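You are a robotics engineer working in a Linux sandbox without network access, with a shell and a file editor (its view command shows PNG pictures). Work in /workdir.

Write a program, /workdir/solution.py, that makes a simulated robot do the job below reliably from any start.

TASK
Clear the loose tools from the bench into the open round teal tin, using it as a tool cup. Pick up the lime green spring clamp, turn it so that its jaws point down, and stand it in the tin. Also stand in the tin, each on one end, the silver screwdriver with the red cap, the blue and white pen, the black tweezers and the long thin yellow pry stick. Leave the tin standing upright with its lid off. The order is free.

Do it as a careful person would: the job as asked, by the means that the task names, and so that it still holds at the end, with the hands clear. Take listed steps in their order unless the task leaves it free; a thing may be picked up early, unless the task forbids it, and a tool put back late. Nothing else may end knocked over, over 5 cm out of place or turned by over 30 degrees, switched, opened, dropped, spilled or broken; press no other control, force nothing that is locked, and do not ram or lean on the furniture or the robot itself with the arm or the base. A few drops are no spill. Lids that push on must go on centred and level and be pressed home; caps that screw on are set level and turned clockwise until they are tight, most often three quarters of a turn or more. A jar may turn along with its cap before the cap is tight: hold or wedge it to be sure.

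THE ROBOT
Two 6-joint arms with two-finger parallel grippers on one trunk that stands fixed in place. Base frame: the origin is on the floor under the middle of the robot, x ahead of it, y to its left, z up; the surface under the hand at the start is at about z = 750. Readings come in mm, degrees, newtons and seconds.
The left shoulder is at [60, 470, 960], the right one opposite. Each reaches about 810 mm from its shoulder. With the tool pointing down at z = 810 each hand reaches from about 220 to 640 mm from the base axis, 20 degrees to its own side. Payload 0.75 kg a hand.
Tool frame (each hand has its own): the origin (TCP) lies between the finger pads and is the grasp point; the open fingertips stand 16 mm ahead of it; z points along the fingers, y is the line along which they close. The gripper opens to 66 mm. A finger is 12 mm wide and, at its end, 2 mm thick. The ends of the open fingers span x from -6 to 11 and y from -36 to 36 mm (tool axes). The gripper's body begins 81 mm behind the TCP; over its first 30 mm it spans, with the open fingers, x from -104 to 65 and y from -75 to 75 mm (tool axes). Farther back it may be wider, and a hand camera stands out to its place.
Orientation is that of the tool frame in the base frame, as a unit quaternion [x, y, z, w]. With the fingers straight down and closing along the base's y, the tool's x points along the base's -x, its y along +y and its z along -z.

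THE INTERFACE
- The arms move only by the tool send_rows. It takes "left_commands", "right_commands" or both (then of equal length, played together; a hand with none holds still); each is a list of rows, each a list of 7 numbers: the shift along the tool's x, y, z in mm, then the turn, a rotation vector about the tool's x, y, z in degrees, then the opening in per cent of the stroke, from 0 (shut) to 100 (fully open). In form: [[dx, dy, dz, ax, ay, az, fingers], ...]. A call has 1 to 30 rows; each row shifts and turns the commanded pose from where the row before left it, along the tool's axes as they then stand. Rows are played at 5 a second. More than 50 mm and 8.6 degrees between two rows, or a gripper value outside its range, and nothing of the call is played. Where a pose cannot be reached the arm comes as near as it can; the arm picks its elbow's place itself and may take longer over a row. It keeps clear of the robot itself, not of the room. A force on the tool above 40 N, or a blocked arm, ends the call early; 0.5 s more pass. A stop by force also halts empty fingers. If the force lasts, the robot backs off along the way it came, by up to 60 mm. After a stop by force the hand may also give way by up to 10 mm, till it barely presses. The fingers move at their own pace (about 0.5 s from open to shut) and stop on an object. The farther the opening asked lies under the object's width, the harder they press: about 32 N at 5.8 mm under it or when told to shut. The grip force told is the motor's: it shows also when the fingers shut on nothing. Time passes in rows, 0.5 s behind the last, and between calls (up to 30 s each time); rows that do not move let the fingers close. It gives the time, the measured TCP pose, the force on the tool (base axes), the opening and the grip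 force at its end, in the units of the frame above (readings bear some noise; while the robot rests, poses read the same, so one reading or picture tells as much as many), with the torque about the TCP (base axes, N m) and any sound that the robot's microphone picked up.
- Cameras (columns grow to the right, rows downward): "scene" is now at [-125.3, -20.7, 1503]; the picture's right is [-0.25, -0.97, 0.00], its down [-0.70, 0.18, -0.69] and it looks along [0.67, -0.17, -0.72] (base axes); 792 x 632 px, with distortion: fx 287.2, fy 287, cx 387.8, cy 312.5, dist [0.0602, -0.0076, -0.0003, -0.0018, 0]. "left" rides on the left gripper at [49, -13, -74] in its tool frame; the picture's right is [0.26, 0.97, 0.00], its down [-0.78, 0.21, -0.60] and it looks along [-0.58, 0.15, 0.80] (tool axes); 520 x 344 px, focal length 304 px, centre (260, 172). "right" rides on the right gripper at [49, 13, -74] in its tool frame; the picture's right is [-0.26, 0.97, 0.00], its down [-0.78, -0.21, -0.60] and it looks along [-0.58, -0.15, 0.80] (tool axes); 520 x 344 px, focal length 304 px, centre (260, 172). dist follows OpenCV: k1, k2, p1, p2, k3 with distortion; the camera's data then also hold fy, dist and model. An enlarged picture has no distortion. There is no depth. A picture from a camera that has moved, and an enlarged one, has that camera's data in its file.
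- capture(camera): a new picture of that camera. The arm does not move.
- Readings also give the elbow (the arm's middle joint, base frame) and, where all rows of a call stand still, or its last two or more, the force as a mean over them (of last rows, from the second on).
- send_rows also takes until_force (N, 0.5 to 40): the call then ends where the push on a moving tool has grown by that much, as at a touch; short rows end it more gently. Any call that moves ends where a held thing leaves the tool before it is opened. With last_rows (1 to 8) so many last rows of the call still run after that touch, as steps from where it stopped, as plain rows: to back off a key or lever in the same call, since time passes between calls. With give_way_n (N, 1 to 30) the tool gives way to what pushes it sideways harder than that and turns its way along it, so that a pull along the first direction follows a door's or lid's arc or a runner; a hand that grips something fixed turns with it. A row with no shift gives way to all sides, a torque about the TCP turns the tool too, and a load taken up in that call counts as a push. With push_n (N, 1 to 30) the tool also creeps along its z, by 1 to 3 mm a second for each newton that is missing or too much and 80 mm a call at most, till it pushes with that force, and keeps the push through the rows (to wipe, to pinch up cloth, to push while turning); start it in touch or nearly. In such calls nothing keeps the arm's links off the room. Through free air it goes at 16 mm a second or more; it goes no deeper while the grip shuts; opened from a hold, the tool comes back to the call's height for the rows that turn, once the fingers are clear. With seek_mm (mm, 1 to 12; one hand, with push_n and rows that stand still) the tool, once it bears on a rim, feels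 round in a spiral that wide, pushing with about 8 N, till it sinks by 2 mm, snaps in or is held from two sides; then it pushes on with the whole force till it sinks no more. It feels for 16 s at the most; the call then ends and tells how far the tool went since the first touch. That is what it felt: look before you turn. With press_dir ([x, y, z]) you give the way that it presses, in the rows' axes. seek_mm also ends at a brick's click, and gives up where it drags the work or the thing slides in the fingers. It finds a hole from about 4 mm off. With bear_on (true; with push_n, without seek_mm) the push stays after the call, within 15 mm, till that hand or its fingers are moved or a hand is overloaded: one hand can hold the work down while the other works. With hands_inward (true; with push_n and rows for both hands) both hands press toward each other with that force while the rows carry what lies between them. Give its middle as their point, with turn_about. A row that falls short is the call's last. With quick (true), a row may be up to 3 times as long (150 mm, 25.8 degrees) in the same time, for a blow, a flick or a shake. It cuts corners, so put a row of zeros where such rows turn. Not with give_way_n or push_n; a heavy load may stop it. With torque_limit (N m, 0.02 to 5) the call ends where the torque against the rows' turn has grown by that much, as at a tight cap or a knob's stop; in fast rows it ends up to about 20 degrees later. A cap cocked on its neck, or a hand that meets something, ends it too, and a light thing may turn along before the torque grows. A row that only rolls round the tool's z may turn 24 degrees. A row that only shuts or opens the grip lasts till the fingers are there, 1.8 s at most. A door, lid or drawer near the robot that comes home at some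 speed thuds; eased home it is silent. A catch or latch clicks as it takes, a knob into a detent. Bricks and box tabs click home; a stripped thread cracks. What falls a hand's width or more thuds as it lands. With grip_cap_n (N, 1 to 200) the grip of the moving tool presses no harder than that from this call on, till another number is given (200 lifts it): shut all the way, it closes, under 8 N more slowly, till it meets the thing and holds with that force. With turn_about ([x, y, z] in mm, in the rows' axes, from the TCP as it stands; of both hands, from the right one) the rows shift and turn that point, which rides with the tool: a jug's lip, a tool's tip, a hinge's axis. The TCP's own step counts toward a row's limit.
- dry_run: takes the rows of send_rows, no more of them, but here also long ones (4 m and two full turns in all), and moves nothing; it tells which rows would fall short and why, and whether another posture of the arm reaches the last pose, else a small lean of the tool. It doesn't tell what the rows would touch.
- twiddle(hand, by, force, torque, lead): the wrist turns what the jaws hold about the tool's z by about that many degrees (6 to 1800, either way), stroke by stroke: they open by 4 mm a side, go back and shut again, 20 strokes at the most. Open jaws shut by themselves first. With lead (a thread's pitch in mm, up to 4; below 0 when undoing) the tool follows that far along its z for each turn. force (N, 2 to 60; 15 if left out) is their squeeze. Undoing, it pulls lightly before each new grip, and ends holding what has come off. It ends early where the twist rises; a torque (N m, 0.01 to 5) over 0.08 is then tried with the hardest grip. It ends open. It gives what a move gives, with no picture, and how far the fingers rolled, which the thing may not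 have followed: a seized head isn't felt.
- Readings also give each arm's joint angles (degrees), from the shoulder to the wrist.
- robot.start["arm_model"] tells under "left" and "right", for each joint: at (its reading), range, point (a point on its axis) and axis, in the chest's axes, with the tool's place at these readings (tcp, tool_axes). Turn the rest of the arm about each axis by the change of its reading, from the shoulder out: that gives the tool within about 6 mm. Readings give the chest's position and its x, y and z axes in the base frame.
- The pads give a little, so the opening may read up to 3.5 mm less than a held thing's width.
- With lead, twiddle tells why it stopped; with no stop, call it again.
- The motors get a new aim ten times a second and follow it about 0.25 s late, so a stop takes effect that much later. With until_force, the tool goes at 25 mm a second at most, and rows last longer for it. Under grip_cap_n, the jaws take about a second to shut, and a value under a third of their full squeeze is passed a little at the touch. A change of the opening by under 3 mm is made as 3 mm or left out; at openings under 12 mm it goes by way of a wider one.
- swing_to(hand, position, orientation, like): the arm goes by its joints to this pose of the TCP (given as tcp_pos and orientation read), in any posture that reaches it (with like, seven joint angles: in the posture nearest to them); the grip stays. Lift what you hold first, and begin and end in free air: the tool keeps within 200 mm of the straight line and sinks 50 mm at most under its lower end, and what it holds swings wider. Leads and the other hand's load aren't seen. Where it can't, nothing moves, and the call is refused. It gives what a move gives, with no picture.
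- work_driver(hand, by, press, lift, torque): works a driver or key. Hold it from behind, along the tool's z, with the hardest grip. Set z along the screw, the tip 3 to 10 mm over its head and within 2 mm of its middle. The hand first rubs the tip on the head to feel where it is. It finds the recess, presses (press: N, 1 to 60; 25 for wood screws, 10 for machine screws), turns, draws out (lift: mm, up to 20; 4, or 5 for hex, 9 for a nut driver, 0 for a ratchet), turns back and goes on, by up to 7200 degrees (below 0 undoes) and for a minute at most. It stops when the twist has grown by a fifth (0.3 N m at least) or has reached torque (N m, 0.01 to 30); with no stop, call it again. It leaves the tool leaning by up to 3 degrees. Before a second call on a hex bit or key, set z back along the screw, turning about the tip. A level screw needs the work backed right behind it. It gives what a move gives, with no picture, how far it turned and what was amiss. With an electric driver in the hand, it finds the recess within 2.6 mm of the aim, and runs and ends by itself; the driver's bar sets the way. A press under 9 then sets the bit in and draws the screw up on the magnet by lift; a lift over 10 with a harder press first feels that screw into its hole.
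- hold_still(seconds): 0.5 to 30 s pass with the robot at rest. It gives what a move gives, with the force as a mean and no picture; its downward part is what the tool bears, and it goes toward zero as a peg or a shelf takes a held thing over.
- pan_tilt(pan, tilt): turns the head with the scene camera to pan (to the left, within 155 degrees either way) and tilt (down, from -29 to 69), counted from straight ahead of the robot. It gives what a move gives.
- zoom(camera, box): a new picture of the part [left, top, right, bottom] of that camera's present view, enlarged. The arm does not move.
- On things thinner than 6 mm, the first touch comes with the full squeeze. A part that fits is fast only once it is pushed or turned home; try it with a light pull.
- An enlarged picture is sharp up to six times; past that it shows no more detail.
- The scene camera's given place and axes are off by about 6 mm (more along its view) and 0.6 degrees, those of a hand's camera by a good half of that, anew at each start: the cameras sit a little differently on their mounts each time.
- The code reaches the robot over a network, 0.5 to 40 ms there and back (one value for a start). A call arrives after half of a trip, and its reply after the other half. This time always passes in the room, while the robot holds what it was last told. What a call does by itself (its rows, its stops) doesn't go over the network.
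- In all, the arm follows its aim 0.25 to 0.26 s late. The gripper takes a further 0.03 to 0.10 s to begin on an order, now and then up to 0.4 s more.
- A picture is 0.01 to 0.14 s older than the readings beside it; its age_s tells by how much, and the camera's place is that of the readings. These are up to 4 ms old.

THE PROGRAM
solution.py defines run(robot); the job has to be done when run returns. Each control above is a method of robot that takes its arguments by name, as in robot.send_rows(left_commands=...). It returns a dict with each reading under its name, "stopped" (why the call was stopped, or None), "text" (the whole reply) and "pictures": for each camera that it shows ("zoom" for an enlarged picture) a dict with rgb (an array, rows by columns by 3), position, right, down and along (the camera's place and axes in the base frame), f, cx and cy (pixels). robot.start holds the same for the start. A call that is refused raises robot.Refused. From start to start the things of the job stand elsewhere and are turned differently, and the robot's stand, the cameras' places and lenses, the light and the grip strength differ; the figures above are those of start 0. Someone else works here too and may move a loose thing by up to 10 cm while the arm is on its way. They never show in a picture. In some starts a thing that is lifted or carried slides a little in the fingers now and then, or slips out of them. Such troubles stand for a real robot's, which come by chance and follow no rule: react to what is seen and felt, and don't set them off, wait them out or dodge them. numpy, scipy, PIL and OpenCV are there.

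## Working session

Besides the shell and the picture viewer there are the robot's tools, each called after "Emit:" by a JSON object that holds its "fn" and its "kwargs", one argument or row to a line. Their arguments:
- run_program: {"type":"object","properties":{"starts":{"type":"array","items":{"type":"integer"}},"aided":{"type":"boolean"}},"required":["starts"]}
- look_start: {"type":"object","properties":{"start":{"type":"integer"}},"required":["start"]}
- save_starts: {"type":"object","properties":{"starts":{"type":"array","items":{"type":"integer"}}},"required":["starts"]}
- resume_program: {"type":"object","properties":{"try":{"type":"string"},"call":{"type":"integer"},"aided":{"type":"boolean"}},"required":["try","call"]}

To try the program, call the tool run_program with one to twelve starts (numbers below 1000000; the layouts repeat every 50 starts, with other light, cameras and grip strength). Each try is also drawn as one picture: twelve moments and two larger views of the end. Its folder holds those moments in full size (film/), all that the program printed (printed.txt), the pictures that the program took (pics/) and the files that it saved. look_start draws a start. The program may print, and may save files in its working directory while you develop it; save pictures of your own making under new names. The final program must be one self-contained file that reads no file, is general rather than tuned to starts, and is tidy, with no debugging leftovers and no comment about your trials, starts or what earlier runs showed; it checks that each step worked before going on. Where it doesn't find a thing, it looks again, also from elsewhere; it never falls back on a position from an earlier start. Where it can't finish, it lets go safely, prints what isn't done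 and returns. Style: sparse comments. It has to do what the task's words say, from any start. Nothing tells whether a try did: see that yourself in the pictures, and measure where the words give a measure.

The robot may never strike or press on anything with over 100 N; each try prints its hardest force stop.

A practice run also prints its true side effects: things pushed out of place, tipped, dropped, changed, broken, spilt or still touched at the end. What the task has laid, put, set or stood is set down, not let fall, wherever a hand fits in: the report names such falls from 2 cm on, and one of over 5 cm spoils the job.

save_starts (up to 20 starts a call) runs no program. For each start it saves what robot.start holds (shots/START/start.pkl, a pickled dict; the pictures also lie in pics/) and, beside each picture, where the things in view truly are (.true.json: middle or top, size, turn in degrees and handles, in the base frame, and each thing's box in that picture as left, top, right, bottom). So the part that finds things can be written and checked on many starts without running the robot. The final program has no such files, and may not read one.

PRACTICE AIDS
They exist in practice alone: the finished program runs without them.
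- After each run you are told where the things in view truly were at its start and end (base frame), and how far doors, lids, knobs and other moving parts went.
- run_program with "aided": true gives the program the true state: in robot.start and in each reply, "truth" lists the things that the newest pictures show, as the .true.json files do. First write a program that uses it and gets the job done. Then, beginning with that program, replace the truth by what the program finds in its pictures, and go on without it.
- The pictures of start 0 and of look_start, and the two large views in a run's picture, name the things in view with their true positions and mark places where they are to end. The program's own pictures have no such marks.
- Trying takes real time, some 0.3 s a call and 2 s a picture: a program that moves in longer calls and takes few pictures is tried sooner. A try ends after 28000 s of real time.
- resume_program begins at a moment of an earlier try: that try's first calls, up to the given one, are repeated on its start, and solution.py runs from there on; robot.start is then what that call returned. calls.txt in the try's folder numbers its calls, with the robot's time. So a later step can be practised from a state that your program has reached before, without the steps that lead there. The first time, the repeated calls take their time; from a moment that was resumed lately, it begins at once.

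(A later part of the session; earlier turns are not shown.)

```bash
cd /workdir && wc -l src/*.py && cat build.sh && ls runs | tail -12
```

```text
    96 src/arm.py
   106 src/cam.py
    88 src/cam_old.py
   104 src/dbg.py
    21 src/exp.py
   342 src/job.py
   131 src/kin.py
   406 src/plan.py
   366 src/plan_old.py
   171 src/proto.py
   333 src/see.py
    41 src/t1.py
    51 src/t2.py
  2256 total
#!/bin/sh
cd /workdir; cat src/kin.py src/plan.py src/arm.py src/cam.py src/see.py src/job.py > solution.py
[ "$1" = final ] || cat src/dbg.py >> solution.py
python -m pyflakes solution.py 2>/dev/null; python -m py_compile solution.py
024_start64
024_start65
024_start66
024_start67
025_start14
025_start20
025_start21
025_start22
025_start23
025_start24
025_start25
025_start64
```

```bash
cd /workdir && cat src/kin.py src/plan.py
```

```text
import itertools

import cv2
import numpy as np
from scipy import ndimage
from scipy.spatial.transform import Rotation

# Lengths are in mm and angles in degrees, in the base frame unless noted.
BENCH = 750.0
UP = np.array([0.0, 0.0, 1.0])
TIN_RADIUS, TIN_BORE, TIN_FLOOR, TIN_RIM = 30.0, 28.0, BENCH + 3, BENCH + 62
LID_RADIUS, LID_TOP = 32.5, BENCH + 11

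SIDE = {"left": -1.0, "right": 1.0}
SHOULDER = {"left": np.array([60.0, 470.0, 960.0]), "right": np.array([60.0, -470.0, 960.0])}
UPPER_ARM, FOREARM, HAND, CRANK = 305.94, 300.0, 200.0, 11.31
JOINT_LOW = np.array([-60.0, -60.0, 24.0, -165.0, 14.0, -170.0])
JOINT_HIGH = np.array([110.0, 66.0, 160.0, 165.0, 120.0, 170.0])
FINGERTIP = np.array([2.5, 0.0, 16.0])
PARK = np.array([-4.0, -28.0, 128.0, 0.0, 70.0, 0.0])
RANDOM = np.random.default_rng(0)


# ---------------------------------------------------------------- geometry

def unit(v):
    v = np.asarray(v, float)
    return v / np.linalg.norm(v, axis=-1, keepdims=True)


def heading(deg):
    a = np.radians(deg)
    return np.stack([np.cos(a), np.sin(a), np.zeros_like(a)], -1)


def bearing(v):
    return np.degrees(np.arctan2(v[..., 1], v[..., 0]))


def wrap(deg):
    return (deg + 180) % 360 - 180


def turn(axis, deg):
    """Rotation matrices about a coordinate axis; deg may be an array."""
    a = np.radians(np.asarray(deg, float))
    i = "xyz".index(axis)
    j, k = (i + 1) % 3, (i + 2) % 3
    R = np.zeros(a.shape + (3, 3))
    R[..., i, i] = 1
    R[..., j, j] = R[..., k, k] = np.cos(a)
    R[..., k, j] = np.sin(a)
    R[..., j, k] = -np.sin(a)
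    return R


def spin(rotvec_deg):
    return Rotation.from_rotvec(np.radians(rotvec_deg)).as_matrix()


def spin_of(R):
    return np.degrees(Rotation.from_matrix(R).as_rotvec())


def aligning(a, b):
    """The shortest rotation that takes direction a to direction b."""
    a, b = unit(a), unit(b)
    axis = np.cross(a, b)
    sine = np.linalg.norm(axis)
    return spin(axis / max(sine, 1e-9) * np.degrees(np.arctan2(sine, a @ b)))


def arm_frames(hand, q):
    """Elbow, wrist, TCP and tool orientation at the joint angles q."""
    q, s = np.asarray(q, float), SIDE[hand]
    yaw = turn("z", s * q[..., 0])
    fore = yaw @ turn("y", q[..., 1] + q[..., 2])
    R = fore @ turn("z", s * q[..., 3]) @ turn("y", q[..., 4]) @ turn("z", s * q[..., 5])
    elbow = SHOULDER[hand] + UPPER_ARM * (yaw @ turn("y", q[..., 1] + CRANK))[..., 2]
    wrist = elbow + FOREARM * fore[..., 2]
    return elbow, wrist, wrist + HAND * R[..., 2], R


def fk(hand, q):
    return arm_frames(hand, q)[2:]


def ik(hand, p, R):
    """Elbow-up joint angles; a pose out of reach gives an almost stretched arm, which in_range rejects."""
    s = SIDE[hand]
    w = p - HAND * R[..., 2] - SHOULDER[hand]
    far = np.linalg.norm(w, axis=-1)
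    d = np.clip(far, 50, UPPER_ARM + FOREARM - 2.2)
    az = bearing(w)
    lift = np.degrees(np.arccos(w[..., 2] / far) - np.arccos((UPPER_ARM**2 + d * d - FOREARM**2) / (2 * UPPER_ARM * d)))
    bend = np.degrees(np.arccos((d * d - UPPER_ARM**2 - FOREARM**2) / (2 * UPPER_ARM * FOREARM)))
    M = np.swapaxes(turn("z", az) @ turn("y", lift + bend), -1, -2) @ R
    roll = np.degrees(np.arctan2(M[..., 1, 2], M[..., 0, 2]))
    pitch = np.degrees(np.arccos(np.clip(M[..., 2, 2], -1, 1)))
    twist = np.degrees(np.arctan2(M[..., 2, 1], -M[..., 2, 0]))
    return np.stack([s * az, lift - CRANK, bend + CRANK, s * roll, pitch, s * twist], -1)


def overreach(q, margin=0.0):
    return np.maximum(0, np.maximum(JOINT_LOW - q, q - JOINT_HIGH) + margin).sum(-1)


def in_range(q, margin=0.0):
    return overreach(q, margin) == 0


def hand_boxes(opening):
    """Boxes round the fingers and round the gripper's body: rows of x from, x to, half width, z from, z to."""
    h = opening / 2
    fingers = [(-5, 9, h + 4, 10, 16), (-9, 11, h + 8, 2, 10), (-14, 13, h + 14, -12, 2),
               (-18, 16, h + 21, -25, -12), (-22, 20, h + 27, -40, -25), (-30, 31, h + 32, -81, -40)]
    body = [(-28, 28, 75, -111, -81), (30, 68, 10, -110, -88), (-108, -30, 22, -138, -96), (-32, 32, 36, -235, -111)]
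    return np.array(fingers, float), np.array(body, float)


def box_points(boxes):
    return np.array([(x, y, z) for x0, x1, half, z0, z1 in boxes for x in (x0, x1) for z in (z0, z1)
                     for y in np.linspace(-half, half, 2 + int(half / 22))])


def box_gap(boxes, points):
    """Distance of points, given in the tool frame, from the nearest box."""
    x, y, z = (points[..., i, None] for i in range(3))
    x0, x1, half, z0, z1 = boxes.T
    outside = np.stack([np.maximum(x0 - x, x - x1), np.abs(y) - half, np.maximum(z0 - z, z - z1)])
    return (np.linalg.norm(np.maximum(outside, 0), axis=0) + np.minimum(outside.max(0), 0)).min(-1)


# ---------------------------------------------------------------- planning

# The head of a tool is its jaws or its point. "grips" gives, for head down (1) and tail down (-1), how far
# above the lower end it is held. They go in by length and are held high, so that the hand stays above the rest.
# The screwdriver is held by its cap, which could otherwise hook over an opened finger.
TOOLS = {
    "clamp": dict(length=77, half_width=17, height=10, opening=52, grips={1: 70}, tilts=(17, 33)),
    "tweezers": dict(length=112, half_width=5, height=8, opening=30, grips={1: 92, -1: 86}, tilts=(12, 33)),
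    "stick": dict(length=124, half_width=3, height=5, opening=26, grips={1: 107, -1: 104}, tilts=(12, 33)),
    "screwdriver": dict(length=128, half_width=5, height=9, opening=32, grips={1: 121}, tilts=(12, 33)),
    "pen": dict(length=136, half_width=5, height=10, opening=32, grips={1: 116, -1: 114}, tilts=(12, 33)),
}
CLAMP_ARM = ((0, 31, 77), (2.5, 4.5, 15))
AZIMUTHS = (45, 52, 60, 68, 76, 84)
CHART_CORNER, CHART_CELL, CHART_SIZE = np.array([190.0, -600.0, BENCH]), 6.0, (112, 216, 36)
EQUIPMENT_HEIGHT = 126
OUT_OF_REACH = 100.0


class Lying:
    """A tool flat on the bench: its middle and the direction from its tail to its head."""

    def __init__(self, name, middle, axis):
        self.name, self.spec = name, TOOLS[name]
        self.middle = np.array([middle[0], middle[1], BENCH + self.spec["height"] / 2])
        self.axis = unit([axis[0], axis[1], 0.0])

    def gap(self, points):
        """Distance of points from the tool's outline, seen from above."""
        d = (points - self.middle)[..., :2]
        along = np.clip(d @ self.axis[:2], -self.spec["length"] / 2, self.spec["length"] / 2)
        return np.linalg.norm(d - along[..., None] * self.axis[:2], axis=-1) - self.spec["half_width"]

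    def points(self):
        return self.middle + np.linspace(-0.5, 0.5, 9)[:, None] * self.spec["length"] * self.axis


class Upright:
    """A tool on its end: its foot, the direction up along it and, for the clamp, the direction across it."""

    def __init__(self, name, end, foot, rise, across=None):
        self.name, self.spec, self.end = name, TOOLS[name], end
        self.foot, self.rise, self.across = foot, unit(rise), across
        self.thickness = min(self.spec["half_width"], 5)

    def points(self):
        along = np.arange(2, self.spec["length"] + 1, 4.0)[:, None]
        line = self.foot + along * self.rise
        if self.name != "clamp":
            return line
        spread = np.interp(along, *CLAMP_ARM) * self.across
        return np.concatenate([line - spread, line, line + spread])


def pillar_gap(points, centre, radius, top):
    side = np.linalg.norm(points[..., :2] - centre[:2], axis=-1) - radius
    above = points[..., 2] - top
    return np.where((side > 0) & (above > 0), np.hypot(side, above), np.maximum(side, above))


def chart_value(chart, points):
    cells = np.clip(np.rint((points - CHART_CORNER) / CHART_CELL).astype(int), 0, np.array(CHART_SIZE) - 1)
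    return chart[tuple(np.moveaxis(cells, -1, 0)[:chart.ndim])]


class Bench:
    """What is known of the work area. Room is a chart of the distance from the edge of the free top,
    and headroom one of the distance from the equipment."""

    def __init__(self):
        self.tin = self.lid = self.room = self.headroom = None
        self.lying, self.standing = {}, {}

    def contents(self, above=-np.inf):
        """Points along the tools in the tin, and the tools' half thickness there."""
        rows = [np.append(p, t.thickness) for t in self.standing.values() for p in t.points() if p[2] > above]
        rows = np.array(rows).reshape(-1, 4)
        return rows[:, :3], rows[:, 3]

    def top(self):
        return self.contents()[0][:, 2].max(initial=TIN_RIM)

    def gap(self, points, crowded=False):
        """Distance of points from the robot's stand, the equipment and the tin.
        Crowded adds the room that the tools will take up when the tin is full."""
        x, z = points[..., 0], points[..., 2]
        gap = np.minimum(np.maximum(x - 200, z - 850), chart_value(self.headroom, points))
        gap = np.minimum(gap, pillar_gap(points, self.tin, TIN_RADIUS + 2, TIN_RIM))
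        if crowded:
            fan = np.interp(z, (TIN_RIM, TIN_RIM + 45), (TIN_RADIUS, 56))
            gap = np.minimum(gap, pillar_gap(points, self.tin, fan, TIN_FLOOR + 125))
        return gap

    def flat_gap(self, points, but):
        """Distance, seen from above, from the lid and from the lying tools but one."""
        gaps = [t.gap(points) for name, t in self.lying.items() if name != but]
        if self.lid is not None:
            gaps.append(np.linalg.norm(points[..., :2] - self.lid[:2], axis=-1) - LID_RADIUS)
        return np.min(gaps, axis=0) if gaps else np.full(points.shape[:-1], np.inf)


def placed(points, p, R):
    return p[..., None, :] + points @ np.swapaxes(R, -1, -2)


def contents_gap(bench, p, R, opening):
    points, radius = bench.contents(above=TIN_RIM)
    if not len(points):
        return np.full(p.shape[:-1], np.inf)
    return (box_gap(np.concatenate(hand_boxes(opening)), (points[::2] - p[..., None, :]) @ R) - radius[::2]).min(-1)


def hand_gap(bench, p, R, opening, crowded=False):
    fingers, body = (placed(box_points(boxes), p, R) for boxes in hand_boxes(opening))
    gap = np.minimum(bench.gap(fingers, crowded).min(-1), bench.gap(body, crowded).min(-1))
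    gap = np.minimum(gap, contents_gap(bench, p, R, opening) - 6)
    return np.minimum(gap, body[..., 2].min(-1) - BENCH - 4)


class Grasp:
    """Tilt leans the fingers toward the end that will be the foot, roll leans them sideways,
    and skew is an angle to the tool that the closing fingers take up by turning it.
    Foot and toward are the held tool's foot and its direction toward the foot, in the tool frame."""

    def __init__(self, hand, name, end, reach, tilt, roll=0, skew=0, opening=0, cost=0):
        self.hand, self.name, self.end, self.reach = hand, name, end, reach
        self.tilt, self.roll, self.skew, self.opening, self.cost = tilt, roll, skew, opening, cost
        self.toward, up = turn("y", -tilt) @ [1, 0, 0], turn("y", -tilt) @ [0, 0, -1]
        lift = TOOLS[name]["height"] / 2 - tip_height(tilt, 0, 0)
        self.foot = FINGERTIP + lift * up + reach * self.toward

    def pose(self, tool):
        return grasp_pose(tool, self.end, self.reach, self.tilt, self.roll, self.skew, self.opening)

    def load(self):
        return self.foot - np.linspace(0, 1, 7)[:, None] * TOOLS[self.name]["length"] * self.toward

    def hanging(self, p, R):
        return Upright(self.name, self.end, p + R @ self.foot, -R @ self.toward, R[:, 1])

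    def upright(self, azimuth, lean):
        """Orientation that points the held tool down, its top leaning by the level vector lean."""
        level = aligning(self.toward, [1, 0, 0])
        return spin(np.cross(UP, lean)) @ turn("z", SIDE[self.hand] * azimuth) @ turn("y", 90) @ level


def tip_height(tilt, roll, opening):
    """Height of the middle between the fingertips when the lowest corner touches the bench."""
    return 6 * np.abs(np.sin(np.radians(tilt))) + (opening / 2 + 2) * np.abs(np.sin(np.radians(roll)))


def grasp_pose(tool, end, reach, tilt, roll, skew, opening):
    end, reach = np.asarray(end, float)[..., None], np.asarray(reach, float)[..., None]
    toward = end * tool.axis
    spot = tool.middle + (tool.spec["length"] / 2 - reach) * toward
    spot[..., 2] = BENCH + tip_height(tilt, roll, opening)
    R = turn("z", bearing(toward) + skew) @ turn("x", 180 + np.asarray(roll)) @ turn("y", tilt)
    return spot - R @ FINGERTIP, R


def strain(q):
    """Cost of a posture near the ends of the arm's reach."""
    return np.maximum(0, 45 - q[..., 2]) * 0.15 + np.maximum(0, 32 - q[..., 4]) * 0.25


def best_grasps(bench, tool, hand, final, count, crowded=False, misses=0, spare=8):
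    """Grasps in order of cost: final ones suit the tin, the others only serve to move the tool.
    After misses, awkward grasps cost more and the choice varies."""
    spec = tool.spec
    if final:
        holds, tilts = list(spec["grips"].items()), np.linspace(*spec["tilts"], 4)
        rolls, skews = (-12, -6, 0, 6, 12), (-12, 0, 12) if tool.name in ("clamp", "screwdriver") else (-24, -12, 0, 12, 24)
    else:
        spots = (32,) if tool.name == "clamp" else spec["length"] * np.array([0.3, 0.5, 0.7])
        holds = [(end, s if end > 0 else spec["length"] - s) for end in (1, -1) for s in spots]
        tilts, rolls, skews = (-44, -36, -24, -12, 0, 12, 24, 33, 38), range(-24, 25, 6), range(-42, 43, 14)
    grid = np.array([(e, r, t, a, s) for e, r in holds for t in tilts for a in rolls for s in skews], float)
    end, reach, tilt, roll, skew = grid.T
    base = spec["opening"] - (12 if tool.name == "clamp" and not final else 0)
    openings = np.minimum(base + 0.5 * np.abs(skew), 64)
    p, R = grasp_pose(tool, end, reach, tilt, roll, skew, openings)
    q, above = ik(hand, p, R), ik(hand, p + 50 * UP, R)
    ok = np.flatnonzero(in_range(q, 3) & in_range(above, 2))
    # Tilted backward, the hand's camera sees the tool at a grazing angle.
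    awkward = 0.014 * roll**2 + 0.003 * skew**2 + 0.005 * np.minimum(0, tilt + 6)**2
    variety = np.repeat(RANDOM.random(len(holds) * len(tilts)), len(rolls) * len(skews))
    cost = (1 + misses) * awkward + 5 * misses * variety + strain(q)
    cost += 0.03 * np.abs(tilt - tilts[1]) + 0.4 * (end < 0) if final else 0.03 * np.abs(tilt) + 0.02 * np.abs(reach - spec["length"] / 2)
    found = []
    for i in ok[np.argsort(cost[ok])]:
        if len(found) >= count and cost[i] > found[count - 1].cost:
            break
        gap = hand_gap(bench, p[i] + np.outer([0, 25, 50], UP), R[i], openings[i], crowded).min()
        tips = placed(box_points(hand_boxes(openings[i])[0]), p[i], R[i])
        room = bench.flat_gap(tips[tips[:, 2] < BENCH + 14], tool.name).min()
        if gap > spare and room > spare - 5:
            total = cost[i] + 0.2 * max(0, 24 - gap) + 0.3 * max(0, 12 - room)
            found.append(Grasp(hand, tool.name, *grid[i], openings[i], total))
            found.sort(key=lambda g: g.cost)
    return found[:count]


def path_strain(q, margin=0.0):
    """Cost of the worst of the postures along the first axis."""
    beyond = overreach(q, margin)
    return (strain(q) + beyond + OUT_OF_REACH * (beyond > 0)).max(0)


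def azimuth_costs(bench, grasp):
    """For each side from which the hand may come at the tin, how hard that is for the arm."""
    spots = bench.tin + np.array([[-15, 0, 3], [12, 0, 3], [0, 0, 70], [-10, 0, 150], [25, 0, 150]])
    R = np.array([grasp.upright(azimuth, np.array([12.0, 0, 0])) for azimuth in AZIMUTHS])
    return path_strain(ik(grasp.hand, spots[:, None] - R @ grasp.foot, R), 4) + 0.04 * np.abs(np.array(AZIMUTHS) - 64)


def free_lines(bench, name, blocked):
    """The clearest straight lines into the tin: their feet, leans, directions and costs."""
    floor = np.append(bench.tin[:2], TIN_FLOOR)
    radius = min(TOOLS[name]["half_width"], 4.5)
    leans = np.array([size * heading(way) for size in (5, 10, 15, 20) for way in range(-90, 91, 15)])
    steps = np.arange(-20, 21, 2.5)
    feet = np.array([(x, y, 0) for x in steps for y in steps if np.hypot(x, y) < TIN_BORE - radius - 3])
    foot, lean = np.repeat(feet, len(leans), 0), np.tile(leans, (len(feet), 1))
    rise = spin(np.cross(UP, lean)) @ UP
    mouth = (foot + rise * (TIN_RIM - TIN_FLOOR) / rise[:, 2:])[:, :2]
    wall = TIN_BORE - radius - np.maximum(np.linalg.norm(foot, axis=1) - 2, np.linalg.norm(mouth, axis=1))
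    cost = 1.2 * np.maximum(0, 7 - wall) + 5 * np.maximum(0, 4 - wall) + 0.06 * np.linalg.norm(foot - [-4, 0, 0], axis=1)
    cost += 0.012 * np.abs(bearing(lean)) + 0.1 * np.maximum(0, 10 - np.linalg.norm(lean, axis=1))
    for tool in bench.standing.values():
        points = tool.points()
        apart = np.linalg.norm(np.cross(points - (floor + foot)[:, None], rise[:, None]), axis=-1) - tool.thickness - radius
        apart = (apart + np.maximum(0, TIN_FLOOR + 10 - points[:, 2])).min(1)
        cost += (1.5 if tool.name == "clamp" else 0.6) * np.maximum(0, 7 - apart)
    for spot in blocked:
        cost += 0.8 * np.maximum(0, 10 - np.linalg.norm(np.cross(spot - floor - foot, rise), axis=-1))
    best = np.argsort(cost)[:300]
    return floor + foot[best], lean[best], rise[best], cost[best]


def clamp_lines(bench, away, blocked):
    """Lines straight down for the clamp, which is to lean flat on the far wall."""
    foot = np.append(bench.tin[:2], TIN_FLOOR) + np.array([3, -1, -5, 7])[:, None] * away
    cost = np.arange(4.0) + sum(np.maximum(0, 8 - np.linalg.norm((spot - foot)[:, :2], axis=1)) for spot in blocked)
    return foot, np.tile(12 * away, (4, 1)), np.tile(UP, (4, 1)), cost


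def way_in(bench, grasp, blocked):
    """A way into the tin for the held tool: its foot's place on the floor, the hand's orientation and the way up."""
    lines = None if grasp.name == "clamp" else free_lines(bench, grasp.name, blocked)
    lifts = np.linspace(0, bench.top() + 30 - TIN_FLOOR, 4)
    options = []
    for azimuth in AZIMUTHS:
        foot, lean, rise, cost = lines or clamp_lines(bench, heading(SIDE[grasp.hand] * azimuth), blocked)
        R = grasp.upright(azimuth, lean)
        p = foot - R @ grasp.foot
        gap = np.min([contents_gap(bench, p + lift * rise, R, 12) for lift in (3, 15, 30)], 0)
        gap = np.minimum(gap, chart_value(bench.headroom, placed(box_points(hand_boxes(40)[1]), p, R)).min(-1) - 8)
        total = cost + 0.4 * np.maximum(0, 8 - gap) + 0.04 * abs(azimuth - 64)
        total += path_strain(ik(grasp.hand, p + lifts[:, None, None] * rise, R))
        i = total.argmin()
        options.append((total[i], foot[i], R[i], rise[i]))
    return min(options, key=lambda option: option[0])[1:]


def best_final(bench, tool, **options):
    grasps = [grasp for hand in SIDE for grasp in best_grasps(bench, tool, hand, True, 3, **options)]
    for grasp in grasps:
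        grasp.cost += azimuth_costs(bench, grasp).min()
    return min((g for g in grasps if g.cost < OUT_OF_REACH), key=lambda g: g.cost, default=None)


def hemmed_in(bench, tool):
    """Whether the tool would be hard to get at with the tin full."""
    if np.linalg.norm(tool.middle - bench.tin) > 220:
        return False
    grasps = [g for hand in SIDE for g in best_grasps(bench, tool, hand, False, 1, crowded=True)]
    return min((g.cost for g in grasps), default=np.inf) > 7


def best_relay(bench, tool, crowded=False, **options):
    """The cost, a grasp, and a free place to lay the tool from which it can be taken to the tin."""
    spec = tool.spec
    grid = np.stack(np.meshgrid(np.arange(280, 640, 20.0), np.arange(-320, 420, 25.0), np.arange(0, 360, 15.0)), -1).reshape(-1, 3)
    middles, axes = np.c_[grid[:, :2], np.full(len(grid), tool.middle[2])], heading(grid[:, 2])
    points = middles[:, None] + np.linspace(-0.5, 0.5, 7)[:, None] * spec["length"] * axes[:, None]
    room = np.minimum(bench.flat_gap(points, tool.name), pillar_gap(points, bench.tin, TIN_RADIUS + 15, TIN_RIM))
    room = np.minimum(room, chart_value(bench.room, points)).min(-1) - spec["half_width"]
    free = room > 14
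    spots = Lying(tool.name, tool.middle, tool.axis)
    spots.middle, spots.axis = middles[free], axes[free]
    layout = 0.08 * np.maximum(0, 40 - room[free]) + 0.003 * np.linalg.norm(spots.middle - tool.middle, axis=1)

    def cost_of(grasp, crowded):
        p, R = grasp_pose(spots, grasp.end, grasp.reach, grasp.tilt, 0, 0, spec["opening"])
        q = ik(grasp.hand, p, R)
        cost = np.where(in_range(q, 7) & in_range(ik(grasp.hand, p + 50 * UP, R), 5), strain(q - [0, 0, 8, 0, 0, 0]), np.inf)
        ok = np.isfinite(cost)
        gap = np.minimum(*(hand_gap(bench, p[ok] + lift * UP, R[ok], spec["opening"], crowded) for lift in (0, 45)))
        cost[ok] += np.where(gap > 16, 0.15 * np.maximum(0, 36 - gap), np.inf)
        return cost

    # Where the tin is out of reach from every place, a place nearer to it is a step forward.
    onward = 15 + 0.05 * np.linalg.norm(spots.middle - (bench.tin - [110, 0, 0]), axis=1)
    for hand in SIDE:
        for end, reach in spec["grips"].items():
            grasp = Grasp(hand, tool.name, end, reach, spec["tilts"][0] + 4)
            at_tin = azimuth_costs(bench, grasp).min()
            if at_tin < OUT_OF_REACH:
                onward = np.minimum(onward, at_tin + 0.4 * (end < 0) + cost_of(grasp, crowded))
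    best = (np.inf, None, None)
    for grasp in [grasp for hand in SIDE for grasp in best_grasps(bench, tool, hand, False, 6, **options)]:
        total = grasp.cost + layout + onward + cost_of(grasp, False)
        if len(total) and total.min() < best[0]:
            i = total.argmin()
            best = (total[i], grasp, Lying(tool.name, spots.middle[i], spots.axis[i]))
    return best


def arm_balls(hand, q):
    """Centres and radii of balls that cover the forearm and the hand."""
    elbow, wrist, p, R = arm_frames(hand, q)
    forearm = elbow[..., None, :] + np.linspace(0, 1, 7)[:, None] * (wrist - elbow)[..., None, :]
    parts = np.array([[0, 0, 0, 38], [0, 0, -45, 55], [0, 0, -96, 78], [-75, 0, -115, 42], [0, 0, -150, 50]], float)
    return np.concatenate([forearm, placed(parts[:, :3], p, R)], -2), np.concatenate([np.full(7, 45.0), parts[:, 3]])


def path_gap(bench, hand, path, opening, load, other):
    """How clear each posture is; other gives the balls of the other arm."""
    p, R = fk(hand, path)
    centres, radii = arm_balls(hand, path)
    tips = placed(box_points(hand_boxes(opening)[0][:1]), p, R)
    gap = np.minimum(hand_gap(bench, p, R, opening), bench.gap(centres[:, 2:7]).min(-1) - 35)
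    gap = np.minimum(gap, tips[..., 2].min(-1) - BENCH - 8)
    gap = np.minimum(gap, (np.linalg.norm(centres[:, :, None] - other[0], axis=-1) - radii[:, None] - other[1]).min((1, 2)))
    if load is not None:
        held = placed(load, p, R)
        gap = np.minimum(gap, np.minimum(bench.gap(held), held[..., 2] - BENCH - 12).min(-1))
        points, _ = bench.contents(above=TIN_RIM)
        if len(points):
            gap = np.minimum(gap, np.linalg.norm(held[:, :, None] - points, axis=-1).min((1, 2)) - 12)
    return gap


def joint_path(hand, stops):
    """Joint angles through the given stops, in steps that fit a row."""
    path = []
    for a, b in zip(stops, stops[1:]):
        p, R = fk(hand, a + np.linspace(0, 1, 41)[:, None] * (b - a))
        turns = np.linalg.norm(spin_of(np.swapaxes(R[:-1], 1, 2) @ R[1:]), axis=1)
        size = np.maximum(np.linalg.norm(np.diff(p, axis=0), axis=1) / 30, turns / 6.5).max()
        n = int(np.ceil(max(40 * size, np.abs(b - a).max() / 7, 1)))
        path += list(a + np.linspace(0, 1, n + 1)[1:, None] * (b - a))


def raised(hand, q, rise):
    """The posture q with the hand higher, and drawn in as far as that needs."""
    p, R = fk(hand, q)
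    inward = unit((SHOULDER[hand] - p) * [1, 1, 0])
    for back in (0, 20, 50, 90):
        higher = ik(hand, p + rise * UP + back * inward, R)
        if in_range(higher) and np.abs(higher - q).max() < 80:
            return higher
    return q - [0, rise / 9, 0, 0, 0, 0]


def route(bench, hand, start, goal, opening, load, other):
    """The lowest way from start to goal that keeps clear; failing that, the clearest."""
    ends = path_gap(bench, hand, np.array([start, goal]), opening, load, other)
    enough = min(30, ends.min() - 2)
    best = (-np.inf, None)
    rises = (0, 40, 80, 130, 190)
    for first, last in sorted(((a, b) for a in rises for b in rises), key=lambda r: max(r) + 0.3 * min(r)):
        stops = [start] + [raised(hand, q, rise) for q, rise in ((start, first), (goal, last)) if rise] + [goal]
        path = joint_path(hand, stops)
        gap = path_gap(bench, hand, path, opening, load, other)
        # Away from its ends a way must be well clear, however tight the ends are.
        p = fk(hand, path)[0]
        away = np.minimum(np.linalg.norm(p - p[0], axis=1), np.linalg.norm(p - p[-1], axis=1))
        spare = (gap - np.minimum(30, enough + 0.2 * away)).min()
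        if spare >= 0:
            return path
        if spare > best[0]:
            best = (spare, path)
    return best[1]


def watch_posture(bench, hand, target):
    """A posture in which the free hand's camera sees the target from the side, between its open fingers."""
    offset = np.array([49.0, 13 * SIDE[hand], -74.0])
    sight = unit(FINGERTIP + [-6, 0, 0] - offset)
    best = (np.inf, None)
    for azimuth in (35, 45, 55, 65, 75, 85):
        for dip in (22, 30, 38):
            for distance in (260, 290, 330, 380):
                look = turn("z", SIDE[hand] * azimuth) @ turn("y", dip) @ [1, 0, 0]
                R = turn("z", SIDE[hand] * azimuth) @ turn("y", 90 + dip + 30)
                R = aligning(R @ sight, look) @ R
                p = target - distance * look - R @ offset
                q = ik(hand, p, R)
                cost = strain(q) + 0.05 * abs(azimuth - 80) + 0.02 * distance + 0.08 * abs(dip - 38)
                if cost < best[0] and in_range(q, 3) and hand_gap(bench, p, R, 66, True) > 25:
                    best = (cost, q)
    return best[1]
```

```bash
cd /workdir && cat src/job.py
```

```text
# ---------------------------------------------------------------- the job

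class Setback(Exception):
    """A step did not work out; the job goes on from a fresh look at the bench."""


class Job:
    def __init__(self, robot):
        self.robot, self.bench = robot, Bench()
        self.arms = {hand: Arm(robot, hand) for hand in SIDE}
        self.scene = None
        self.misaim = {hand: np.zeros(3) for hand in SIDE}
        self.misses = dict.fromkeys(TOOLS, 0)
        self.unseen = set()
        self.taken = None

    def other(self, arm):
        return self.arms["left" if arm.hand == "right" else "right"]

    def travel(self, arm, q, grasp=None):
        """Takes the arm to a posture, with the tool of that grasp or else with open fingers."""
        other = self.other(arm)
        for _ in range(3):
            width, load = (arm.width, grasp.load()) if grasp else (66, None)
            path = route(self.bench, arm.hand, arm.q, q, width, load, arm_balls(other.hand, other.q))
            arrived = arm.follow(path, None if grasp else 66)
            if grasp:
                self.check_hold(arm)
            if arrived:
                return
            arm.line(arm.p + 40 * UP, fresh=True)
        raise Setback("the arm is hindered")

    def park(self, arm):
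        if np.abs(arm.q - PARK).max() > 5:
            self.travel(arm, PARK)
            arm.resync()

    def check_hold(self, arm):
        if arm.width < 1.0:
            self.taken = None
            raise Setback("it is not in the fingers")

    def photo(self, arm):
        view = View(self.robot.capture(camera=arm.hand)["pictures"][arm.hand])
        view.hide_fingers(arm)
        return view

    def look_ahead(self):
        self.scene = View(self.robot.capture(camera="scene")["pictures"]["scene"])

    def zoom(self, centre, half):
        uv = self.scene.project(box_corners(np.asarray(centre, float), np.asarray(half, float)))
        low, high = uv.min(0), uv.max(0)
        size = np.clip(max((high - low) / self.scene.size), 1 / 7, 1) * self.scene.size
        corner = np.clip((low + high - size) / 2, 0, self.scene.size - size)
        reply = self.robot.zoom(camera="scene", box=[int(v) for v in (*corner, *(corner + size))])
        return View(reply["pictures"]["zoom"])

    def further_views(self):
        """Pictures of the outskirts of the work area, then from the hands, which see behind things."""
        for x, y in ((620, -420), (680, 60), (620, 520), (380, -480), (380, 560)):
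            yield self.zoom((x, y, BENCH), (190, 250, 0))
        if self.bench.room is None:
            return
        for hand, y in (("right", -300), ("right", -100), ("left", 100), ("left", 350)):
            arm = self.arms[hand]
            outward = unit([480, y, 0] - SHOULDER[hand] * [1, 1, 0])
            R = turn("z", bearing(outward) + 180) @ turn("x", 180) @ turn("y", 8)
            self.travel(arm, ik(hand, np.array([480, y, BENCH + 220]) - 60 * outward, R))
            view = self.photo(arm)
            self.park(arm)
            yield view

    def move_tin(self, place):
        for tool in self.bench.standing.values():
            tool.foot = tool.foot + place - self.bench.tin
        self.bench.tin = place

    def find_tin(self, views):
        place, value = max((tin_near([view], spots_of(view, "teal", TIN_RIM, 4000)) for view in views), key=lambda f: f[1])
        found = value > 0.36 or value > 0.2 and self.bench.tin is not None and np.linalg.norm(place - self.bench.tin) < 15
        if found:
            self.move_tin(place)
        return found

    def find_tools(self, views):
        """Seeks the tools that are not known to be in the tin; looks further while one is missing or in doubt."""
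        bench = self.bench
        free = ndimage.maximum_filter(bench.room, 13) > 20
        best = {name: 0.6 if name in bench.standing else 0.3 for name in TOOLS if name not in bench.standing or name in self.unseen}
        for count, view in enumerate(itertools.chain(views, self.further_views()), 1):
            hide_tin(bench, view)
            for name in best:
                tool, value = lying_anywhere(view, name, lambda p: chart_value(free, p))
                if value > best[name]:
                    best[name], bench.lying[name] = value, tool
                    bench.standing.pop(name, None)
            if count >= len(views):
                best = {name: value for name, value in best.items() if value < 0.55}
                if not best:
                    break

    def survey(self):
        bench = self.bench
        self.look_ahead()
        views = [self.zoom((480, y, BENCH), (205, 260, 0)) for y in (-170, 280)]
        if not (self.find_tin(views) or any(self.find_tin([view]) for view in self.further_views())):
            return False
        for view in views:
            hide_tin(bench, view)
        lid, value = max(map(find_lid, views), key=lambda f: f[1])
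        bench.lid, bench.lying = lid if value > 0.6 else None, {}
        draw_charts(bench, self.scene)
        self.find_tools(views)
        draw_charts(bench, self.scene)
        return True

    def pick(self, grasp, tool):
        """Lifts the tool; returns how far from its surveyed place the hand found it."""
        arm = self.arms[grasp.hand]
        p, R = grasp.pose(tool)
        self.travel(arm, ik(arm.hand, p + 50 * UP, R))
        seen, value = lying_near([self.photo(arm)], tool, 16, 6)
        if value < 0.18 or np.linalg.norm(grasp.pose(seen)[0] - p) > 45 or seen.axis @ tool.axis < 0.95:
            raise Setback("it is not where it was")
        for _ in range(3):
            p, R = grasp.pose(seen)
            arm.line(p + 24 * UP, R, step=10, opening=grasp.opening)
            arm.line(p + 16 * UP, R, step=5)
            seen, value = lying_near([self.photo(arm)], seen, 5, 2.5)
            p = grasp.pose(seen)[0]
            astray = np.linalg.norm((p - arm.p)[:2])
            if value < 0.15 or astray < 4:
                break
        if value < 0.15 or astray > 9:
            raise Setback("the hand is not over it")
        arm.feel(p - 12 * UP)
        arm.grip(grasp.opening, 1, rise=4)
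        # Closing in two stages centres the tool, and lets the fingertips settle on the bench beside it.
        arm.grip(max(14, grasp.opening - 0.5 * abs(grasp.skew) - 14), 2)
        arm.grip(0, 5, rise=tip_height(0, grasp.roll, 8) - tip_height(0, grasp.roll, grasp.opening))
        self.taken = (grasp, arm.p, arm.R)
        arm.line(arm.p + 50 * UP, step=10, fresh=True)
        self.check_hold(arm)
        return seen.middle - tool.middle

    def lay(self, grasp, p, R):
        arm = self.arms[grasp.hand]
        self.travel(arm, ik(arm.hand, p + 45 * UP, R), grasp)
        arm.line(p + 12 * UP, R, step=10)
        arm.feel(p - 14 * UP)
        arm.grip(0, 2, rise=12)
        arm.grip(max(grasp.opening, arm.width + 16), 3)
        self.taken = None
        arm.line(arm.p + 50 * UP, step=12, fresh=True)

    def relay(self, grasp, tool, spot):
        shift = self.pick(grasp, tool)
        p, R = grasp_pose(spot, grasp.end, grasp.reach, grasp.tilt, 0, 0, 10)
        self.lay(grasp, p + 0.6 * shift, R)

    def tin_zoom(self, tin):
        return self.zoom(tin + [10, 0, 135], (45, 60, 135))

    def watch(self, arm):
        """Looks at the tin and its contents with the head and with the free hand; returns both views."""
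        bench = self.bench
        spot = bench.tin
        scene = self.tin_zoom(spot)
        if not self.find_tin([scene]):
            if not self.find_tin([self.zoom(spot + [0, 0, 30], (150, 150, 30))]):
                raise Setback("the tin is not in sight")
        if np.linalg.norm(bench.tin - spot) > 20:
            return None
        target = bench.tin + [0, 0, 92]
        for _ in range(3):
            q = watch_posture(bench, arm.hand, target + self.misaim[arm.hand])
            if q is None:
                break
            if np.abs(q - arm.q).max() > 3:
                self.travel(arm, q)
            side = self.photo(arm)
            position, axes = side.position, side.axes
            if align_on_tin(side, bench.tin) < 0.35:
                self.misaim[arm.hand] = RANDOM.normal(size=3) * 20
                continue
            misaim = position + axes @ side.axes.T @ (target - side.position) - target
            change, self.misaim[arm.hand] = misaim - self.misaim[arm.hand], misaim
            if np.linalg.norm(np.cross(change, unit(target - position))) < 25:
                self.check_contents([scene, side])
                return [scene, side], spot
        raise Setback("the free hand does not see the tin")

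    def check_contents(self, views):
        for name, tool in self.bench.standing.items():
            seen, value = standing_near(views, tool, self.bench.tin, 8)
            self.unseen.discard(name)
            if value > (0.6 if name == "clamp" else 0.07):
                self.bench.standing[name] = seen
            else:
                self.unseen.add(name)

    def waiting_pose(self, grasp):
        """The held tool upright beside the tin, higher than all that is in it."""
        azimuth = AZIMUTHS[azimuth_costs(self.bench, grasp).argmin()]
        R = grasp.upright(azimuth, np.array([10.0, 0, 0]))
        foot = self.bench.tin * [1, 1, 0] - 75 * heading(SIDE[grasp.hand] * azimuth) + (self.bench.top() + 32) * UP
        return ik(grasp.hand, foot - R @ grasp.foot, R)

    def measure_hold(self, grasp, earlier, spot, off, askew):
        """Corrects the grasp's idea of where the tool hangs, from both cameras."""
        arm = self.arms[grasp.hand]
        self.check_hold(arm)
        views = [view.since(old, spot) for view, old in zip([self.tin_zoom(spot), self.photo(self.other(arm))], earlier)]
        tin, value = tin_near(views, self.bench.tin[None])
        if value < 0.25 or np.linalg.norm(tin - self.bench.tin) > 5:
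            return False
        for wider in (1, 2.5):
            tool, value = held_near(views, grasp.hanging(arm.p, arm.R), grasp.reach, self.bench.tin, wider * off, wider * askew)
            if value > (0.12 if tool.name == "screwdriver" else 0.2):
                grasp.foot, grasp.toward = arm.R.T @ (tool.foot - arm.p), -arm.R.T @ tool.rise
                return True
        return False

    def lower_in(self, grasp, earlier, spot, blocked):
        """One try at the floor of the tin; returns whether the tool's foot got there."""
        arm, bench = self.arms[grasp.hand], self.bench
        high = bench.top() + 30

        def foot():
            return arm.p + arm.R @ grasp.foot

        def hold_at(z, step):
            arm.line(floor + rise * (z - TIN_FLOOR) / rise[2] - R @ grasp.foot, R, step)

        floor, R, rise = way_in(bench, grasp, blocked)
        hold_at(high, 20)
        if not self.measure_hold(grasp, earlier, spot, 12, 5):
            return False
        floor, R, rise = way_in(bench, grasp, blocked)
        hold_at(high - 3, 12)
        hold_at(TIN_RIM + 24, 10)
        if self.measure_hold(grasp, earlier, spot, 3, 2):
            hold_at(foot()[2] - 3, 8)
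            # The clamp is so short that the fingers would reach the rim if it were pressed to the floor.
            arm.feel(floor + (9 if grasp.name == "clamp" else -8) * rise, rise, grasp.foot, 3.0)
            self.check_hold(arm)
            if foot()[2] < TIN_FLOOR + min(10 + 2 * len(blocked), 16):
                return True
            blocked.append(foot())
        arm.line(arm.p + rise * (high - foot()[2]) / rise[2], step=10, fresh=True)
        return False

    def stand(self, grasp, tool):
        arm, bench = self.arms[grasp.hand], self.bench
        self.pick(grasp, tool)
        blocked = []
        for _ in range(10):
            self.travel(arm, self.waiting_pose(grasp), grasp)
            watched = self.watch(self.other(arm))
            if watched and self.lower_in(grasp, *watched, blocked):
                break
        else:
            raise Setback("no way into the tin was found")
        bench.standing[tool.name] = grasp.hanging(arm.p, arm.R)
        del bench.lying[tool.name]
        arm.grip(0, 2, rise=10)
        arm.grip(40 if tool.name == "clamp" else arm.width + 18, 4)
        self.taken = None
        arm.line(arm.p - 30 * arm.R[:, 2] + 25 * UP, step=8, fresh=True)
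        arm.line(arm.p - 45 * arm.R[:, 2] + 30 * UP)
        self.watch(self.other(arm))

    def next_step(self, name):
        """Stands the tool in the tin, or else moves it, or one that a fuller tin would hem in, to a better place."""
        bench, tool, misses = self.bench, self.bench.lying[name], self.misses[name]
        for later in bench.lying.values():
            if name != "clamp" and later is not tool and not self.misses[later.name] and hemmed_in(bench, later):
                cost, grasp, spot = best_relay(bench, later, True)
                if grasp:
                    return later.name, lambda: self.relay(grasp, later, spot)
        for spare in (8, 1):
            final = best_final(bench, tool, misses=misses, spare=spare)
            cost, grasp, spot = (np.inf, None, None) if final and final.cost < 3.5 else best_relay(bench, tool, misses=misses, spare=spare)
            if final and final.cost < cost + 2:
                return name, lambda: self.stand(final, tool)
            if grasp:
                return name, lambda: self.relay(grasp, tool, spot)
        return name, None

    def clear_hands(self):
        """Lays a tool still in hand back where it was taken, and parks both arms."""
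        if self.taken:
            self.park(self.other(self.arms[self.taken[0].hand]))
            try:
                self.lay(*self.taken)
            except Setback:
                pass
        for arm in sorted(self.arms.values(), key=lambda a: -SIDE[a.hand] * a.p[1]):
            if arm.p[2] < BENCH + 40:
                arm.line(arm.p + 40 * UP, step=10, fresh=True)
            self.park(arm)

    def run(self):
        for arm in self.arms.values():
            arm.follow(joint_path(arm.hand, [arm.q, PARK]), 66)
        self.robot.pan_tilt(pan=5, tilt=50)
        for _ in range(30):
            if not self.survey():
                print("The tin is not to be seen standing on the bench.")
                break
            to_do = [name for name in TOOLS if name in self.bench.lying and self.misses[name] < 6]
            if not to_do:
                break
            name, step = self.next_step(min(to_do, key=lambda n: self.misses[n] // 3))
            try:
                if step is None:
                    raise Setback("no hand can get at it")
                step()
            except Setback as setback:
                self.misses[name] += 1
                print(f"{name}: {setback}")
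            self.clear_hands()

    def report(self):
        for name in TOOLS:
            if name not in self.bench.standing:
                print(f"Not done: the {name} is not in the tin.")
            elif name in self.unseen:
                print(f"The {name} was stood in the tin, but could not be seen there afterwards.")


def run(robot):
    job = Job(robot)
    try:
        job.run()
    except (Setback, robot.Refused) as trouble:
        print(f"Stopped: {trouble}")
    job.report()
```

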